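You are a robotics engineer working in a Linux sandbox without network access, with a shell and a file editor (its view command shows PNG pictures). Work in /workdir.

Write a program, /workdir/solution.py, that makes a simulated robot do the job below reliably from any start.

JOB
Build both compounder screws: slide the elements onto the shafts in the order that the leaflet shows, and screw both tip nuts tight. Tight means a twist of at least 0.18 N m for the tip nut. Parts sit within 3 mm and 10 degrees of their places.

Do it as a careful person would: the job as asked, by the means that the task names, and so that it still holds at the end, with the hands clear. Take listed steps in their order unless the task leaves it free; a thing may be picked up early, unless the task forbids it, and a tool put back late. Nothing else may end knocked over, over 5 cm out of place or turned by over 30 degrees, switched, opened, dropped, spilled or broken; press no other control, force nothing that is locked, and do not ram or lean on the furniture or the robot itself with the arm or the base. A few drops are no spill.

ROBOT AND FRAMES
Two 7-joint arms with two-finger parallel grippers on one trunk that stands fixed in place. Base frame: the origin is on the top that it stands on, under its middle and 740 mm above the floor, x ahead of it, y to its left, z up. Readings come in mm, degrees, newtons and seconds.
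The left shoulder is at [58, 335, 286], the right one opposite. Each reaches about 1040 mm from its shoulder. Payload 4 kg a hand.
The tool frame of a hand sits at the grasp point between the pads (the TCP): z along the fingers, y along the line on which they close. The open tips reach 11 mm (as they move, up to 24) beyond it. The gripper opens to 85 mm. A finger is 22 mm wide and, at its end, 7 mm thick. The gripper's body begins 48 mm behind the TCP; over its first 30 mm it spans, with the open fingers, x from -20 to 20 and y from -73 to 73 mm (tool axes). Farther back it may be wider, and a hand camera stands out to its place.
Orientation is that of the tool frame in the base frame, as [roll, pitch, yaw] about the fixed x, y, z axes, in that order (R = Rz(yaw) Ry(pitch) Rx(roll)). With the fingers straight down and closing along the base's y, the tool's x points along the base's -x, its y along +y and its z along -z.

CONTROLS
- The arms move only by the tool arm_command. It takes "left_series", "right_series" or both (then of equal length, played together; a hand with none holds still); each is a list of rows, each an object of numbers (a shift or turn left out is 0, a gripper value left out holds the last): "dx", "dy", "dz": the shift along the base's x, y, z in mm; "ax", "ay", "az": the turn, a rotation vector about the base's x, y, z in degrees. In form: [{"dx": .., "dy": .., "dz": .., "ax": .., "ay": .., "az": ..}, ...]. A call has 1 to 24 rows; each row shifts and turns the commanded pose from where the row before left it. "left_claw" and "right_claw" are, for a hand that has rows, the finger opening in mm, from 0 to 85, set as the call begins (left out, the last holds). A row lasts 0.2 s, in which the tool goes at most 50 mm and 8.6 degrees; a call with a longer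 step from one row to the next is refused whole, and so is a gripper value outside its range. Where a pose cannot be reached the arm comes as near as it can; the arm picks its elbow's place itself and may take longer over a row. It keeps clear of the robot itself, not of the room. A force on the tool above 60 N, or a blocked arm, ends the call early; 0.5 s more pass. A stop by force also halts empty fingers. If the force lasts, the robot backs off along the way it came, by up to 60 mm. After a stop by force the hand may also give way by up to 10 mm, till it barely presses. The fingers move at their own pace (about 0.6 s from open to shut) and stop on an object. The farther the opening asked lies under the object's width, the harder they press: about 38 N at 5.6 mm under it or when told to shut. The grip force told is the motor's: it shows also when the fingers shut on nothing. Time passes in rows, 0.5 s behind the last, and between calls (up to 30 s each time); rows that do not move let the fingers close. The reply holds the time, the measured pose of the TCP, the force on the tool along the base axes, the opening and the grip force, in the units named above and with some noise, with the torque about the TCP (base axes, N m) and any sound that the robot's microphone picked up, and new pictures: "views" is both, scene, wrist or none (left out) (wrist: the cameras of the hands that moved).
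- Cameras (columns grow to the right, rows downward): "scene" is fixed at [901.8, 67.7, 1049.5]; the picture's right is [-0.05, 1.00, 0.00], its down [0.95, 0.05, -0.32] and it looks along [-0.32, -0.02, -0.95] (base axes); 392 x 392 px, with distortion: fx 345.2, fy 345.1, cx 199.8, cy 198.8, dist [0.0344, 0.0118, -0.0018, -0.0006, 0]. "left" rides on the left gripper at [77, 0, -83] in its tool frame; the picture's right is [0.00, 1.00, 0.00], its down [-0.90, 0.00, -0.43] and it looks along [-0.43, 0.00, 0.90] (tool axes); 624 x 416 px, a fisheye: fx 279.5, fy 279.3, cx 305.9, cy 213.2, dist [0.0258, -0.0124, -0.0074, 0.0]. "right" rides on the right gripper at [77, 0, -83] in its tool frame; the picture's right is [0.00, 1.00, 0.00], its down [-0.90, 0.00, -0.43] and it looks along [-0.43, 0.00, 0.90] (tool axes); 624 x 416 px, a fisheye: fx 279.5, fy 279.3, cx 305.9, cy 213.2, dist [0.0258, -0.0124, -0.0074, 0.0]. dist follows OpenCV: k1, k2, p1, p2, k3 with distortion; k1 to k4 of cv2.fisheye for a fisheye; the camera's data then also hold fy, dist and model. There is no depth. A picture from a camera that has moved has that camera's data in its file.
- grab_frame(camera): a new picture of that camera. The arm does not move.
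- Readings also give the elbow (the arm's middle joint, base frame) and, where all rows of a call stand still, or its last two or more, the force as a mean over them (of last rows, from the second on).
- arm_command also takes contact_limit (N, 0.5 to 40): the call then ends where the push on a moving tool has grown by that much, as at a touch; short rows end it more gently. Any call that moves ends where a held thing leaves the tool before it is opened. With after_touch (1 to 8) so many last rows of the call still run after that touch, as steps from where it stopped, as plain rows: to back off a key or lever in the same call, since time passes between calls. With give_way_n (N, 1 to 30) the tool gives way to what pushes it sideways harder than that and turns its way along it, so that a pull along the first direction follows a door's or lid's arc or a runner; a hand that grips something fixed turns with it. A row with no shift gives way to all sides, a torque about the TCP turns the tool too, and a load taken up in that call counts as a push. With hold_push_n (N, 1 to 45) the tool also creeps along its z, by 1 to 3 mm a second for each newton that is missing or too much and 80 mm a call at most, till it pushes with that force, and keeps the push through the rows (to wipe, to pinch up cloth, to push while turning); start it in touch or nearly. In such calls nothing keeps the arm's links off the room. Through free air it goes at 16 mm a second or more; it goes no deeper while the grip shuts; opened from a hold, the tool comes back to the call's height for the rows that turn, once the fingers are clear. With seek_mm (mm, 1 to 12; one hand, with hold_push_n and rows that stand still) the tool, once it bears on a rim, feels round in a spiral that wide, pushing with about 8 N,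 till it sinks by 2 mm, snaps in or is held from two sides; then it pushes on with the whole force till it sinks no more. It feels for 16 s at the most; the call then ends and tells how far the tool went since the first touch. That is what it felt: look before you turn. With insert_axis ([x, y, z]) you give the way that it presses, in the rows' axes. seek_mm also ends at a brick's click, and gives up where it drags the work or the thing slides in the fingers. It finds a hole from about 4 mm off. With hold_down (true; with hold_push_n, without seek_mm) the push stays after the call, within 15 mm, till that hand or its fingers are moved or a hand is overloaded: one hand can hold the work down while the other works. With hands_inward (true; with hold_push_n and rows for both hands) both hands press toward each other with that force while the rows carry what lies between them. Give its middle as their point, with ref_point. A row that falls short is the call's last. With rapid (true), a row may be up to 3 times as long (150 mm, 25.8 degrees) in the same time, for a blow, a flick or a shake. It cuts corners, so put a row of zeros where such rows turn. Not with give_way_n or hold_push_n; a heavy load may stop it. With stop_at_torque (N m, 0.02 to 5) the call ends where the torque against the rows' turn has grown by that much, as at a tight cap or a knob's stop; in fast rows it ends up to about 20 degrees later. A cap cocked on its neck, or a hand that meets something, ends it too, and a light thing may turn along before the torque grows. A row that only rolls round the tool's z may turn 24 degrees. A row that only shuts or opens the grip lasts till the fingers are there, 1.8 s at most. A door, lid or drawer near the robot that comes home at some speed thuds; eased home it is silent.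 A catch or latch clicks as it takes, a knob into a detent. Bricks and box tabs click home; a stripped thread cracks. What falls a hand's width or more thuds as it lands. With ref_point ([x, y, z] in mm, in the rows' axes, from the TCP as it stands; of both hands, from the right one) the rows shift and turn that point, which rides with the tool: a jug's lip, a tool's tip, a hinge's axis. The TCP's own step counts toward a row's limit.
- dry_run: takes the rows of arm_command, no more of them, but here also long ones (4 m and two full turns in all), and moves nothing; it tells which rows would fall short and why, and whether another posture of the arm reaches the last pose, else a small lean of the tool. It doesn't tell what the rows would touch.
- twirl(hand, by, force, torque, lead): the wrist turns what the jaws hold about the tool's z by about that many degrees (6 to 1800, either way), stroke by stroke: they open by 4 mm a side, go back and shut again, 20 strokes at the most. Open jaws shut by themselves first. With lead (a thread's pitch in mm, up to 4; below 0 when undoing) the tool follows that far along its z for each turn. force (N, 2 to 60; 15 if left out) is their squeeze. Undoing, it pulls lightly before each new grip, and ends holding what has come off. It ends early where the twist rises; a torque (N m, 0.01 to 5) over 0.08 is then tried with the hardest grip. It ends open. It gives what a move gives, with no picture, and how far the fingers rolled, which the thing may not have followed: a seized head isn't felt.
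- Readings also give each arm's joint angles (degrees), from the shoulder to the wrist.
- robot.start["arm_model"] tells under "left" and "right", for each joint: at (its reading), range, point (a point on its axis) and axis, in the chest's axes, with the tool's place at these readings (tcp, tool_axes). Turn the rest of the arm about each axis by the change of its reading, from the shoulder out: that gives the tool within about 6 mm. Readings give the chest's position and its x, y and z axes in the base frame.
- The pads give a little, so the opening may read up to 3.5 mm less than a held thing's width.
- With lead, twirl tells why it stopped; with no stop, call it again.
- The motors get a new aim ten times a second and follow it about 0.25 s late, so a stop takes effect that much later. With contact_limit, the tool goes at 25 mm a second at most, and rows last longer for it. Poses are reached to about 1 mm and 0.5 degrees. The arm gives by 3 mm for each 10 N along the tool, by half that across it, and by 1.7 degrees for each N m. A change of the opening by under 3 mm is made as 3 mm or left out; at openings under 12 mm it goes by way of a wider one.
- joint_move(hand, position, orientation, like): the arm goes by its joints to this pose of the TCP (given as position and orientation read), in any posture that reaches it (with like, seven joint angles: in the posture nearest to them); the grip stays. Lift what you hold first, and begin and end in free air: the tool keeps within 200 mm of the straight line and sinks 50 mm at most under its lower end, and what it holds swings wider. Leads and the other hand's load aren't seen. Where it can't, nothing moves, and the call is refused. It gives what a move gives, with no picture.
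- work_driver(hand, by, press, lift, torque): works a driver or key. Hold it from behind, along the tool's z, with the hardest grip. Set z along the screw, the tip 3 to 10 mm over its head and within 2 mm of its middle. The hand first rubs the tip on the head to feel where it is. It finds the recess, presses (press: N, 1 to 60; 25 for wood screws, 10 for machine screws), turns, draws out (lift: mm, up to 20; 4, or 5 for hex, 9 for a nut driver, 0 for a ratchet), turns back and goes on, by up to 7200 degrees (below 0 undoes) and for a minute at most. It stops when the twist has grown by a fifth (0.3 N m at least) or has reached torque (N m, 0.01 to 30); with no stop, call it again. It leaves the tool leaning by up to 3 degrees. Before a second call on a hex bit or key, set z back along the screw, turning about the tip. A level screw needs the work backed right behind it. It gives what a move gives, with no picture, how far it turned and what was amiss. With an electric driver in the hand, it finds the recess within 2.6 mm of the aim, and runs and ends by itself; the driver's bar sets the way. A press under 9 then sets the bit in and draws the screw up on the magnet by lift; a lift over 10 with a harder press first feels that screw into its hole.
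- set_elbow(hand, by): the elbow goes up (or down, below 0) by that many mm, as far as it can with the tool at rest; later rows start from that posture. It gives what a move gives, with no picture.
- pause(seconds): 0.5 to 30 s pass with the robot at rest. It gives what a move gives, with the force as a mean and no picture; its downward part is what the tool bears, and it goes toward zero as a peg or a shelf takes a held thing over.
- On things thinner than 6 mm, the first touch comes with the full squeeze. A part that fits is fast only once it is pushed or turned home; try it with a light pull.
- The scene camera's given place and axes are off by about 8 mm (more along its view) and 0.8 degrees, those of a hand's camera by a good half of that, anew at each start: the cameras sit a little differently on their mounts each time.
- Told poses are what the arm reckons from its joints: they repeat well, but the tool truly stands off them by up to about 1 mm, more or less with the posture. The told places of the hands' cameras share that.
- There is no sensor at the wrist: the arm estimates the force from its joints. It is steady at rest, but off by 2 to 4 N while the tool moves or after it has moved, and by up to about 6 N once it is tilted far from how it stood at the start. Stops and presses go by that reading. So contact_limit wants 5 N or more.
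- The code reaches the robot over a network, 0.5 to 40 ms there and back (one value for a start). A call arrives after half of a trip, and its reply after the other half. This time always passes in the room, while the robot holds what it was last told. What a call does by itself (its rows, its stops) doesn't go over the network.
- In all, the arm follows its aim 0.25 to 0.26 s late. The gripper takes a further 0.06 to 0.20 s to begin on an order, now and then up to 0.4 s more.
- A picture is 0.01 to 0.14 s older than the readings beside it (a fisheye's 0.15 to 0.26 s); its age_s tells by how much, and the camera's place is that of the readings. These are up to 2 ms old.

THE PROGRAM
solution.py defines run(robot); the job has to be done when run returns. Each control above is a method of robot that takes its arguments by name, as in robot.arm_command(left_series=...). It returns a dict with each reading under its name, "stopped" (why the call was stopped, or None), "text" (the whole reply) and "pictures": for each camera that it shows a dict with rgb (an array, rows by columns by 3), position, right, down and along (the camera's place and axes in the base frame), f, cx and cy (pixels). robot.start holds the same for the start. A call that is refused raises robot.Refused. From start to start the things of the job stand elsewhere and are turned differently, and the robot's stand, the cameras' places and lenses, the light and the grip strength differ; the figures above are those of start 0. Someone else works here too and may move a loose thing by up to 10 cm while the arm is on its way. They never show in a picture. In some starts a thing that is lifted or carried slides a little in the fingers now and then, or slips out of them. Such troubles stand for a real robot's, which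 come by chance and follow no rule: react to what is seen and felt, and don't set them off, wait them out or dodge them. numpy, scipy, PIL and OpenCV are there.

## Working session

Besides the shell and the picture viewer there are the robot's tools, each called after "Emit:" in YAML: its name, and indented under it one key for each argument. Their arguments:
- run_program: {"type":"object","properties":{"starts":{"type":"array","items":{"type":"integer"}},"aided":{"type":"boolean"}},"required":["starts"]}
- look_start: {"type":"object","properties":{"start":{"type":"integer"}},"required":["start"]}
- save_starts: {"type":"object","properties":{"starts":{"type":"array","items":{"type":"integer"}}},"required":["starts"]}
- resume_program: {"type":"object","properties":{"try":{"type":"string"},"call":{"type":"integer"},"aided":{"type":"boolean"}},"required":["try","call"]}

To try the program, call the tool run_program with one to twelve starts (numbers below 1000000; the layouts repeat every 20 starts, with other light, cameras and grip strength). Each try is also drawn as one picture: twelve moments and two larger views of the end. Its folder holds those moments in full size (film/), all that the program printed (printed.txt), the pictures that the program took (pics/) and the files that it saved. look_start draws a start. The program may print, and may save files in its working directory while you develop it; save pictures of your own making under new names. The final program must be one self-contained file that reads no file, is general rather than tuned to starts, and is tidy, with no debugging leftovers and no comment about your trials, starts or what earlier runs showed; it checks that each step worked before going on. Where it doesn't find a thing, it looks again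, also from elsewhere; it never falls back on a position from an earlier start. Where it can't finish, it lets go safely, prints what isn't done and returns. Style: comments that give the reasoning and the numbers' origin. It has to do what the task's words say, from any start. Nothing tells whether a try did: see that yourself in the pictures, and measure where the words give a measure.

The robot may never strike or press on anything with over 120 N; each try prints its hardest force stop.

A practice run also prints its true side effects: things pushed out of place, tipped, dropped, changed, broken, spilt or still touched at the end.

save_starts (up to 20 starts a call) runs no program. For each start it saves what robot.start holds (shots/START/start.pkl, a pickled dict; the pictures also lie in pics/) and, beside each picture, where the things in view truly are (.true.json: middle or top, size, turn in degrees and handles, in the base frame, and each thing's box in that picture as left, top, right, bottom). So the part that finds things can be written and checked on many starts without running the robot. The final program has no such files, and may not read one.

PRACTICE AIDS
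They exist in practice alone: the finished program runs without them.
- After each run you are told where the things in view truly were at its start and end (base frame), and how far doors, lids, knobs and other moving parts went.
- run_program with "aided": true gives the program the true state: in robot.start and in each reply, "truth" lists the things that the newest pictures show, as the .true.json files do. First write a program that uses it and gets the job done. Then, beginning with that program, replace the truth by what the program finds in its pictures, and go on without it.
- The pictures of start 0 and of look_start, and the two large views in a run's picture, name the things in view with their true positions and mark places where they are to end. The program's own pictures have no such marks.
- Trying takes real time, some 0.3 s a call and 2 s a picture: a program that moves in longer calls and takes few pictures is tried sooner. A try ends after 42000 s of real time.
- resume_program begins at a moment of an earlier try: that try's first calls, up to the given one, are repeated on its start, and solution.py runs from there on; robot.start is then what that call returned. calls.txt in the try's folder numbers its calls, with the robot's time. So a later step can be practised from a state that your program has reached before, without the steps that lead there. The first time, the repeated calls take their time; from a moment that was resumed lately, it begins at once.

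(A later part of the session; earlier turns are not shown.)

```bash
cd /workdir && ls && cat mk.sh && wc -l src/*.py
```

```text
dev
mk.sh
par.sh
pics
plot.py
runs
shots
solution.py
src
start0
tab.py
v
#!/bin/bash
# ./mk.sh [extra files]: src/*.py (+ extras, e.g. dev/hook.py) -> solution.py
cd /workdir; cat src/*.py "$@" > solution.py; python -c "import solution" 2>&1 | tail -5; rm -rf __pycache__; wc -l solution.py
  133 src/00_head.py
  176 src/10_view.py
  235 src/20_find.py
  426 src/30_arm.py
  206 src/40_lookout.py
  433 src/50_build.py
 1609 total
```

```bash
cd /workdir && cat src/00_head.py src/10_view.py
```

```text
"""Builds both compounder screws: stacks the elements on the two shafts and tightens the tip nuts.

Lengths are in mm and angles in degrees, in the base frame unless said otherwise.

A hand pose is (x, y, z, azimuth, tilt). The jaws always close along a level line; azimuth is the
side on which the hand camera sits, and tilt leans the hand away from that side, camera on top.
"""
import contextlib
import functools
import itertools
from dataclasses import dataclass, replace

import cv2
import numpy as np
from scipy import ndimage
from scipy.optimize import least_squares
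from scipy.spatial.transform import Rotation

# Sizes of the kit, measured on it.
HEIGHT = {"long": 30.0, "short": 18.0, "kneading": 25.0, "toothed": 16.0, "nut": 27.0}
WIDTH = {"long": 35.0, "short": 35.0, "kneading": 35.0, "toothed": 35.0, "nut": 27.0}
NUT_BAND = 12.0                     # height of the knurled band under the nut's cone
BODY = {**HEIGHT, "nut": NUT_BAND}  # the length that the fingers can take
NUT_ENTRY, NUT_PITCH = 4.5, 1.25    # it drops so far over the M8 stud before its thread bites
NUT_TURNS = 6.0                     # the stud's other 7.5 mm
NUT_TORQUE = 0.18                   # N m, as the job asks
TRAY = (270.0, 255.0, 12.0)
TRAY_FLOOR, TRAY_WALL = 4.0, 3.0
PLATE = (200.0, 90.0, 19.0)
PLATE_EDGE = 16.0                   # the height at which its outline shows
SHAFT_OFFSET = 50.0                 # from the plate's middle, along its length
COLLAR_TOP, FLATS_TOP, STUD_FOOT, STUD_TOP = 28.0, 153.0, 165.0, 177.0
LEAFLET = (420.0, 193.0, 265.0)     # width, depth with its foot, height
LEAFLET_LEAN = 135.0                # the sheet's top edge lies this far behind its bottom edge
WORK_AREA = (1200.0, 600.0)         # round the trays; it stops 100 mm short of the bench's ends
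CLEAR_HEIGHT = 370.0                # a TCP this high keeps the hand well above all of the kit

# The leaflet's steps, from the collar up; each step puts one part on each shaft.
ORDER = ("long", "short", "kneading", "long", "toothed", "short", "nut")

# The hand, from the robot's description (tool frame).
CAMERA_PLACE = np.array([77.0, 0.0, -83.0])
FINGER_TIP = 22.5                   # beyond the TCP, at openings of 27 to 50 mm
FINGER_HALF = 11.0
PALM = -48.0
WIDE_OPEN = 85.0

UP = np.array([0.0, 0.0, 1.0])


class Setback(Exception):
    """A step did not work; the caller may try it another way."""


class Lost(Setback):
    """A part is not where it should be; it was last known to be at the spot."""

    def __init__(self, message, spot):
        super().__init__(message)
        self.spot = spot


def wrap(angle, period=360.0):
    return (angle + period / 2) % period - period / 2


def heading(angle):
    """Level unit vector(s) for an azimuth."""
    a = np.radians(angle)
    return np.stack([np.cos(a), np.sin(a), np.zeros_like(a)], -1)


def bearing(vector):
    return np.degrees(np.arctan2(vector[..., 1], vector[..., 0]))


def apart(a, b):
    """Level distance(s) between points or poses."""
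    return np.linalg.norm(a[..., :2] - b[..., :2], axis=-1)


def unit(v):
    return v / (np.linalg.norm(v, axis=-1, keepdims=True) + 1e-12)


def turn_matrix(rotvec):
    return Rotation.from_rotvec(rotvec, degrees=True).as_matrix()


def tool_axes(pose):
    """Rotation matrix (or matrices) of the tool for hand pose(s)."""
    pose = np.asarray(pose, float)
    side, tilt = heading(pose[..., 3]), np.radians(pose[..., 4:5])
    x = side * np.cos(tilt) + UP * np.sin(tilt)
    z = side * np.sin(tilt) - UP * np.cos(tilt)
    return np.stack([x, np.cross(z, x), z], -1)


def pose_with(point, place, azimuth, tilt):
    """The hand pose(s) that bring a point of the tool frame to a place."""
    azimuth, tilt = np.broadcast_arrays(azimuth, tilt)
    pose = np.zeros(azimuth.shape + (5,))
    pose[..., 3], pose[..., 4] = azimuth, tilt
    pose[..., :3] = place - np.einsum("...ij,...j->...i", tool_axes(pose), point)
    return pose


def raised(pose, by):
    pose = np.array(pose, float)
    pose[..., 2] += by
    return pose


def lattice(*axes):
    """All combinations of the values along the axes, one a row."""
    return np.stack(np.meshgrid(*axes, indexing="ij"), -1).reshape(-1, len(axes)).astype(float)


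def place(points, poses):
    """Points of a thing's frame in the base frame, for each pose (x, y, z, turn) of the thing.

    A tipped thing's pose goes on with its lean toward the side that it is turned to, and its roll.
    """
    if poses.shape[-1] == 6:
        axes = Rotation.from_euler("ZYZ", poses[..., 3:], degrees=True).as_matrix()
        return (points @ axes.swapaxes(-1, -2) + poses[..., None, :3]).astype(poses.dtype)
    x, y, z = np.transpose(points).astype(poses.dtype)
    cos, sin = np.cos(np.radians(poses[..., 3:])), np.sin(np.radians(poses[..., 3:]))
    return np.stack([x * cos - y * sin, x * sin + y * cos, z + 0 * cos], -1) + poses[..., None, :3]


def axis_of(poses):
    return place(UP[None], poses)[..., 0, :] - poses[..., :3]


# ---------------------------------------------------------------- pictures

class View:
    """A picture and its camera. Colours are logarithms, so that contrasts don't depend on the light."""

    def __init__(self, picture, tool=None, mount=None, opening=None):
        self.picture = picture
        self.tool = tool or (np.zeros(3), np.eye(3))
        self.mount = np.zeros(6) if mount is None else mount
        # A hand camera's place is reckoned from the tool's, so that what it finds suits the tool's readings.
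        self.origin = picture["position"] if tool is None else tool[0] + tool[1] @ CAMERA_PLACE
        self.opening = opening

    def image(self):
        rgb = np.asarray(self.picture["rgb"], np.float32)
        image = np.log(cv2.GaussianBlur(rgb, (0, 0), 0.6) + 15)     # 15 tames the grain in the dark
        if self.opening is not None:
            image[self.hidden()] = np.nan
        return image

    def with_tool_at(self, position, axes, opening=None):
        """The same picture as if the tool stood elsewhere, for things that ride with the tool."""
        turned = {name: axes @ (self.picture[name] @ self.tool[1]) for name in ("right", "down", "along")}
        return View({**self.picture, **turned}, (position, axes), self.mount, opening)

    def project(self, points):
        """Pixels (column, row) of points, by OpenCV's lens models; far outside if not in view."""
        picture, k, frame = self.picture, self.picture["dist"], self.tool[1]
        axes = turn_matrix(frame @ self.mount[3:]) @ np.transpose(
            [picture["right"], picture["down"], picture["along"]])
        x, y, z = np.moveaxis(((points - self.place) @ axes).astype(points.dtype), -1, 0)
        if picture["model"] == "fisheye":
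            radius = np.hypot(x, y) + 1e-9
            angle = np.arctan2(radius, z)
            a2 = angle * angle
            scale = angle * (1 + a2 * (k[0] + a2 * (k[1] + a2 * (k[2] + a2 * k[3])))) / radius
            x, y, seen = x * scale, y * scale, angle < 1.07      # the lens's circle ends at 63 degrees
        else:
            x, y = x / np.maximum(z, 1), y / np.maximum(z, 1)
            r2 = np.minimum(x * x + y * y, 2)
            scale = 1 + r2 * (k[0] + r2 * (k[1] + r2 * k[4])) + 2 * (k[2] * y + k[3] * x)
            x, y, seen = x * scale + k[3] * r2, y * scale + k[2] * r2, r2 < 2
        return np.stack([np.where(seen, picture["f"] * x + picture["cx"], -99),
                         picture["fy"] * y + picture["cy"]], -1)

    @property
    def place(self):
        return self.origin + self.tool[1] @ self.mount[:3]

    def colours(self, points):
        """What the picture shows at these points; NaN where it can't show them."""
        pixels = self.project(points).astype(np.float32).reshape(len(points), -1, 2)
        found = cv2.remap(self.image, pixels, None, cv2.INTER_LINEAR, borderValue=(np.nan,) * 3)
        return found.reshape(points.shape)

    def hidden(self):
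        """The pixels that the hand's own fingers, their links and the palm cover."""
        half, tip = self.opening / 2, np.interp(self.opening, (50, 85), (FINGER_TIP, 12)) - 1
        mask = np.zeros(np.shape(self.picture["rgb"])[:2], np.uint8)
        boxes = (((-11, 11), (half - 0.5, half + 9), (tip - 40, tip)),
                 ((-20, 20), (half + 2, half + 35), (-70, tip - 38)),
                 ((-20, 20), (0, 75), (-80, -56)))
        for box, side in itertools.product(boxes, (-1, 1)):
            points = lattice(*(np.linspace(*ends, 5) for ends in box)) * [1, side, 1]
            pixels = self.project(self.tool[0] + points @ self.tool[1].T).astype(np.int32)
            if (pixels[:, 0] > -99).any():
                cv2.fillConvexPoly(mask, cv2.convexHull(pixels[pixels[:, 0] > -99]), 1)
        return mask > 0


def any_edge(inner, outer):
    """Any step in colour; the root keeps a few glints from outweighing a long faint edge."""
    return (((inner - outer) ** 2).mean(-1) + 0.02 ** 2) ** 0.25 - 0.02 ** 0.5


@dataclass
class Outline:
    """Edges of a thing in its own frame. Its pose is (x, y, z, turn about the vertical)."""
    points: np.ndarray
    normals: np.ndarray             # outward
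    weights: np.ndarray             # below 0 where the thing shows no edge
    contrast: callable = any_edge   # how well the colours just inside and outside suit this edge
    wall: float = 0.0               # where a wall this high faces the camera, its foot is the edge
    ends: bool = False              # the edges lie on two end faces; only one can face a camera

    def __add__(self, other):
        return Outline(np.vstack([self.points, other.points]), np.vstack([self.normals, other.normals]),
                       np.r_[self.weights, other.weights], self.contrast)

    def score(self, views, poses, gap=0.0):
        """Mean contrast of the edges at each pose, between points a gap or a pixel to either side."""
        poses, total, seen = np.array(poses, np.float32, ndmin=2), 0, 0
        edges, normals = place(self.points, poses), place(self.normals, poses) - poses[:, None, :3]
        for view in views:
            points, toward = edges, view.place.astype(np.float32) - edges
            if self.wall:
                points = edges - np.float32(UP * self.wall) * ((toward * normals).sum(-1, keepdims=True) > 0)
            pixel = np.linalg.norm(toward.mean((0, 1))) / view.picture["f"]
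            across = normals * np.float32(max(gap, pixel))
            contrast = self.contrast(view.colours(points - across), view.colours(points + across))
            if self.ends:
                facing = (axis_of(poses) * unit(toward[:, 0])).sum(1, keepdims=True)
                contrast[facing * np.sign(self.points[:, 2]) < 0.2] = np.nan
            total += np.nan_to_num(contrast) @ self.weights
            # Unseen edges count little, so that a thing half in view can still be told.
            seen += np.where(np.isfinite(contrast), 1, 0.15) @ self.weights.clip(0)
        return total / seen

    def fit(self, views, guess, span, step):
        """The best pose within the span of a guess, and its score: a grid first, then ever finer."""
        radius = np.linalg.norm(self.points[:, :2], axis=1).max()
        scale = np.array([1, 1, 1, np.degrees(1 / radius)])
        reach = np.ceil(np.array(span) / scale / step)
        best, finest = np.array(guess, float), step / 16
        for attempt in range(12):
            offsets = lattice(*(np.arange(-n, n + 1) for n in reach))
            poses = best + offsets * scale * step
            scores = np.concatenate([self.score(views, poses[i:i + 2000], step) for i in range(0, len(poses), 2000)])
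            # A slight pull to the guess settles what the edges in view leave free.
            scores -= 0.01 * abs(scores) * (((poses - guess) / np.maximum(span, 1)) ** 2).sum(1)
            scores[(abs(poses - guess) > np.add(span, 1e-6)).any(1)] = -1
            best, reach = poses[np.argmax(scores)], np.sign(reach) * 2
            if attempt == 0 or abs(offsets[np.argmax(scores)]).max() < 2:
                step /= 2
            if step < finest:
                break
        return best, scores.max()

    def scan(self, views, feet):
        """Score and turn of the best pose at each point of a grid of feet that lie 1 mm apart.

        The contrasts are mapped once for each height and direction; a pose then only adds them up.
        """
        @functools.cache
        def colours(height):
            return [view.colours(feet + np.float32(UP * height)) for view in views]

        @functools.cache
        def contrasts(height, direction):
            shift = np.c_[np.zeros((2, 2)), 1.2 * heading(direction * 22.5)[1::-1]]
            maps = [self.contrast(*(cv2.warpAffine(image, np.eye(2, 3) + side * shift, image.shape[1::-1],
                                                   borderValue=(np.nan,) * 3) for side in (1, -1)))
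                    for image in colours(height)]
            return np.pad(np.nansum(maps, 0) / (np.isfinite(maps).sum(0, np.float32) + 0.3), 20)

        turns, (rows, columns) = np.arange(0.0, 180, 11.25), feet.shape[:2]
        scores = np.zeros((len(turns), rows, columns), np.float32)
        directions = bearing(self.normals)
        for turn, score in zip(turns, scores):
            points = place(self.points, np.array([20, 20, 0, turn])).round().astype(int)
            for (i, j, height), direction, weight in zip(points, directions + turn, self.weights):
                score += contrasts(height, round(direction / 22.5) % 8)[i:i + rows, j:j + columns] * float(weight)
        return scores.max(0) / self.weights.clip(0).sum(), turns[scores.argmax(0)]


def polygon(corners, height, spacing, weight=1.0, **options):
    """The outline of a level polygon whose corners run anticlockwise."""
    corners = np.array([*corners, corners[0]], float)
    way = np.r_[0, np.cumsum(np.linalg.norm(np.diff(corners, axis=0), axis=1))]
    count = 4 * round(way[-1] / spacing / 4)
    marks = (np.arange(count) + 0.5) * way[-1] / count
    side = unit(np.diff(corners, axis=0))[np.searchsorted(way, marks) - 1]
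    x, y = (np.interp(marks, way, values) for values in corners.T)
    return Outline(np.c_[x, y, x * 0 + height], np.c_[side[:, 1], -side[:, 0], x * 0], x * 0 + weight,
                   **options)


def ring(radius, count=96):
    return heading(np.arange(count) * 360 / count)[:, :2] * np.reshape(radius, (-1, 1))


def rectangle(length, width):
    return np.array([(1, -1), (1, 1), (-1, 1), (-1, -1)]) * [length / 2, width / 2]
```

```bash
cd /workdir && cat src/20_find.py
```

```text
# ---------------------------------------------------------------- how the things look

def warmth(colour):
    """Red over blue. Against the wood it is lower by 0.17 on a tray and by 0.85 on the stand's plate."""
    return colour[..., 0] - colour[..., 2]


def teal_edge(inner, outer):
    step = outer - inner
    return np.minimum(warmth(step) / 0.85, (step[..., 0] - step[..., 1]) / 0.6).clip(0, 1.2)


def panel_edge(inner, outer):
    """The dark teal drawing of the plate on the leaflet, against the paper."""
    step = outer - inner
    return np.minimum(warmth(step) / 0.45, step.mean(-1)).clip(0, 1)


def tray_edge(inner, outer):
    return 1 - abs(warmth(outer - inner) / 0.17 - 1).clip(0, 1)


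def faint_edge(inner, outer):
    """Capped, so that the strong edges of a rim nearby count no more than the thing's own."""
    return np.minimum(any_edge(inner, outer), 0.3)


def light_edge(inner, outer):
    return np.tanh((inner - outer).mean(-1) / 0.4)


def dark_edge(inner, outer):
    return np.tanh((outer - inner).mean(-1))


def on_sheet(left, right, low, high, **options):
    """A rectangle on the leaflet's front sheet, measured from the middle of its bottom edge."""
    middle = np.array([left + right, low + high]) / 2
    flat = polygon(rectangle(right - left, high - low) + middle, 0, 18, **options)
    sheet = np.array([[0, 1, 0], unit(np.array([-LEAFLET_LEAN, 0, LEAFLET[2]])), [0, 0, 0]])
    return Outline(flat.points @ sheet, flat.normals @ sheet, flat.weights, flat.contrast)


def rim_outline():
    """Both edges of a rim's top, which is lighter than the shade beside it."""
    outside = rectangle(*TRAY[:2])
    inside = (outside - np.sign(outside) * TRAY_WALL)[::-1]
    return polygon(outside, TRAY[2], 6, contrast=light_edge) + polygon(inside, TRAY[2], 6)


def finger_outline():
    """The edges of the wide open fingers' tips, in the tool frame: (from, to, outward) for one of them."""
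    edges = np.array([[(-9.9, 0, 0), (9.1, 0, 0), (0, -1, 0)], [(9.1, 0, 0), (9.1, 8, 0), (0.8, 0, 0.6)],
                      [(9.1, 8, 0), (9.1, 8, -8), (0, 1, 0)], [(-9.9, 0, 0), (-9.9, 0, -30), (0, -1, 0)]])
    points = np.linspace(edges[:, 0], edges[:, 1], 10)[1:-1].reshape(-1, 3) + [0, WIDE_OPEN / 2, 10]
    normals, mirror = np.tile(edges[:, 2], (8, 1)), [1, -1, 1]
    return Outline(np.r_[points, points * mirror], np.r_[normals, normals * mirror], np.ones(64), dark_edge)


def part_outline(kind):
    """The edges of an upright part's top, and the lines near them that show none."""
    height, angle = HEIGHT[kind], np.arange(96) * 3.75
    if kind == "nut":
        # The knurled band mirrors the floor and hardly shows. The cone's sheen runs out from its tip.
        # It changes slowly, so it is compared over three times the usual distance.
        cone = polygon(ring(6), 21.4, 2, -1) + polygon(ring(9), 17.3, 2, -1)
        sheen = Outline(cone.points, 3 * np.cross(UP, cone.normals), -cone.weights)
        cone.normals = 3 * unit(cone.normals - 1.34 * UP)
        return (polygon(ring(13), NUT_BAND, 1.5, contrast=faint_edge) + polygon(ring(1.8), height, 0.8)
                + cone + sheen + polygon(ring(17), NUT_BAND, 3, -0.5))
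    if kind == "toothed":
        face = ring(np.interp(abs(wrap(angle, 45)), (7.5, 15), (18, 14)))
    else:
        face = ring(1) * [18, 12]
    return (polygon(BORE, height, 1.2) + polygon(face, height, 2.4, 0.7)
            + polygon(ring(1) * [10.5, 8.5], height, 3.5, -1.5))


def ends_outline(kind):
    """The edges of both ends of a part, from the middle of the length that the fingers can take."""
    top = part_outline(kind)
    if kind == "nut":
        bottom = polygon(ring(4), 0, 0.8) + polygon(ring(8.5), 0, 3, -1.5) + polygon(ring(13), 0, 2)
    else:
        bottom = replace(top, points=top.points * [1, 1, 0])
    both = top + bottom
    return Outline(both.points[::2] - UP * BODY[kind] / 2, both.normals[::2], both.weights[::2], ends=True)


BORE = ring(7).clip([-7, -5], [7, 5])       # 14 mm across, with two flats 10 mm apart
BORE_OUTLINE = {kind: polygon(BORE, HEIGHT[kind], 0.6) for kind in ORDER}
PLATE_OUTLINE = polygon(rectangle(*PLATE[:2]), PLATE_EDGE, 12, contrast=teal_edge, wall=PLATE_EDGE)
TRAY_OUTLINE = polygon(rectangle(*TRAY[:2]), TRAY[2] / 2, 26, contrast=tray_edge)
RIM_OUTLINE = rim_outline()
PANEL_OUTLINE = on_sheet(30, 180, 13, 80, contrast=panel_edge)
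SHEET_OUTLINE = on_sheet(-210, 210, 0, 297) + on_sheet(30, 180, 13, 80)
STUD_OUTLINE = polygon(ring(4), STUD_TOP, 0.7) + polygon(ring(2.2), STUD_TOP, 0.9, -1.5)
FINGER_OUTLINE = finger_outline()
PART_OUTLINE = {kind: part_outline(kind) for kind in HEIGHT}
ENDS_OUTLINE = {kind: ends_outline(kind) for kind in HEIGHT}

LEAST_SCORE = {kind: 0.1 if kind == "nut" else 0.27 for kind in HEIGHT}     # a little under a faint part's
SURE_SCORE = {kind: 1.3 * least for kind, least in LEAST_SCORE.items()}

# A top's range of brightness and of warmth against the ground: bright and dark steel, brass, blue, steel.
PART_COLOUR = {"long": ((-0.9, 1.2), (-0.6, 0.02)), "short": ((-1.8, 0.2), (-0.75, -0.1)),
               "kneading": ((-1.8, 1.0), (0.1, 2.0)), "toothed": ((-2.0, 1.0), (-2.0, -0.6)),
               "nut": ((-1.0, 0.7), (-0.55, 0.06))}


def odd_hue(views, points):
    """For a grid of points 1 mm apart: how much a part-sized patch differs in hue from all round it.

    Steel is bluer than wood, tray and their shadows; brass is much yellower.
    """
    disc = cv2.getStructuringElement(cv2.MORPH_ELLIPSE, (27, 27))
    maps = []
    for view in views:
        hue = warmth(view.colours(points[::2, ::2]))
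        seen = np.isfinite(hue) & (unit(view.place - points[::2, ::2])[..., 2] > 0.5)
        hue = cv2.medianBlur(hue[tuple(ndimage.distance_transform_edt(~seen, return_indices=True)[1])], 3)
        odd = np.maximum(cv2.morphologyEx(hue, cv2.MORPH_BLACKHAT, disc) - 0.02,
                         cv2.morphologyEx(hue, cv2.MORPH_TOPHAT, disc) - 0.25)
        maps.append(np.where(seen, np.tanh(odd.clip(0) / 0.12), np.nan))
    odd = np.nansum(maps, 0) / np.maximum(np.isfinite(maps).sum(0), 1)
    return cv2.resize(ndimage.gaussian_filter(odd, 3.5), points.shape[1::-1])


def peaks(points, values, least):
    """The points of a grid where the values are highest for a part's width around, the highest first."""
    tops = (values == ndimage.maximum_filter(values, 41)) & (values > least)
    return points[tops][np.argsort(-values[tops])].astype(float)


def has_colour(views, kind, pose, height):
    """Whether what lies so high over this pose has the colour of that kind of part."""
    top = polygon(ring(1) * [11, 8.5], 16 if kind == "nut" else height, 3).points
    ground = polygon(ring(130 if pose[2] > TRAY[2] else 40), 0, 8).points       # wood or tray, not the plate
    steps = [np.nanmedian(face, 0) - np.nanmedian(around, 0)
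             for face, around in ([view.colours(place(p, pose)) for p in (top, ground)] for view in views)
             if np.isfinite(face).any() and np.isfinite(around).any()]
    if not steps:
        return False
    step = min(steps, key=np.mean)      # glare turns any metal white, so the darkest view tells most
    return all(low < value < high for value, (low, high) in zip((step.mean(), warmth(step)), PART_COLOUR[kind]))


def stands_out(views, kind, foot):
    """By how much a spot's hue differs from nearly all round it: 0.05 or more for a part.

    A rim's shadow is as grey as steel, but it runs on to both sides.
    """
    core, around = polygon(ring(6), 18, 3).points, polygon(ring(0.8 * WIDTH[kind]), 10, 3).points
    hues = ([warmth(view.colours(foot + points)) for points in (core, around)] for view in views)
    steps = [np.nanpercentile(abs(outer - np.nanmedian(inner)), 15)
             for inner, outer in hues if np.isfinite(inner).any() and np.isfinite(outer).any()]
    return np.median(steps) if 2 * len(steps) >= min(len(views), 4) else 0.0


def upright_parts(views, feet, free):
    """(score, kind, pose) of what looks like an upright part on the free points of a grid, best first."""
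    found = []
    for kind in HEIGHT:
        score, turn = PART_OUTLINE[kind].scan(views, feet)
        tops = free & (score == ndimage.maximum_filter(score, 25)) & (score > 0.7 * LEAST_SCORE[kind])
        for guess in np.c_[feet[tops], turn[tops]]:
            pose, fit = PART_OUTLINE[kind].fit(views, guess, (2, 2, 0, 0 if kind == "nut" else 9), 1)
            if (fit > LEAST_SCORE[kind] and has_colour(views, kind, pose, HEIGHT[kind])
                    and (kind != "nut" or stands_out(views, kind, pose[:3]) > 0.035)):
                found.append((fit, kind, pose))
    kept = []
    for one in sorted(found, key=lambda one: -one[0]):
        if all(np.linalg.norm(one[2][:2] - other[2][:2]) > 28 for other in kept):
            kept.append(one)
    return kept


def any_pose(views, kind, foot):
    """Pose and score of a part that lies or leans in any way over a spot: the best of many guesses breed."""
    random, count = np.random.default_rng(0), 12000
    # On level ground a part lies on its side, and a nut also on its cone; on a ledge it may lean any way.
    lean = np.where(random.random(count) < 0.5, random.uniform(0, 160 if kind == "nut" else 90, count),
                    random.choice((90, 133) if kind == "nut" else (90,), count))
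    poses = np.c_[foot + random.normal(size=(count, 3)) * [3.5, 3.5, 1], random.uniform(0, 360, count), lean,
                  random.uniform(0, 180, count)]
    poses[:, 2] += abs(heading(lean)) @ [BODY[kind] / 2, WIDTH[kind] / 2, 0]
    for step, parents in zip(np.geomspace(2, 0.3, 9), np.geomspace(200, 3, 9).astype(int)):
        scores = ENDS_OUTLINE[kind].score(views, poses, step)
        best = poses[np.argsort(-scores)[:parents]]
        poses = np.r_[best, np.resize(best, (800, 6)) + random.normal(size=(800, 6)) * step * [0.5, 0.5, 0.5, 4, 3, 6]]
    return best[0], scores.max()


@dataclass
class Sighting:
    """One thing in several views of one camera: marks on it, and the pixels where each view shows them."""
    pose: np.ndarray
    marks: np.ndarray
    pixels: dict
    slack: tuple                    # how far each value of the pose may be off

    @classmethod
    def of_bore(cls, views, foot):
        """Of an element whose kind isn't known yet: a kneading block's height is within 10 mm of any."""
        kind, pose = "kneading", np.r_[foot, 0]
        marks = UP[None] * HEIGHT[kind]
        fits = {view: PART_OUTLINE[kind].fit([view], pose, (12, 12, 0, 90), 1.4) for view in views}
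        return cls(pose, marks, {view: view.project(place(marks, fit)) for view, (fit, score) in fits.items()
                                 if score > LEAST_SCORE[kind]}, (50, 50, 10, 1))

    @classmethod
    def of_fingers(cls, views):
        views = [view.with_tool_at(np.zeros(3), np.eye(3)) for view in views]
        fit, _ = FINGER_OUTLINE.fit(views, np.zeros(4), (14, 12, 24, 0), 1.3)
        marks = FINGER_OUTLINE.points[::7]
        return cls(np.zeros(4), marks, {views[0]: views[0].project(place(marks, fit))}, (0.3,) * 4)


def calibrate(mount, sightings):
    """Sets a camera's mount, in place, so that its views agree on things whose heights are known."""
    def misfit(values):
        mount[:] = values[:6]
        errors = [mount / [10, 10, 18, 1.2, 1.2, 1.2]]      # twice the stated mounting errors
        for sighting, shift in zip(sightings, values[6:].reshape(-1, 4)):
            marks = place(sighting.marks, sighting.pose + shift)
            errors += [shift / sighting.slack] + [((view.project(marks) - seen) * (seen[:, :1] > 0)).ravel()
                                                  for view, seen in sighting.pixels.items()]
        return np.concatenate(errors)

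    values = np.r_[mount, np.ones(4 * len(sightings))]
    for loss, scale in (("soft_l1", 3.0), ("cauchy", 0.7)):
        values = least_squares(misfit, values, loss=loss, f_scale=scale).x
    mount[:] = values[:6]
```

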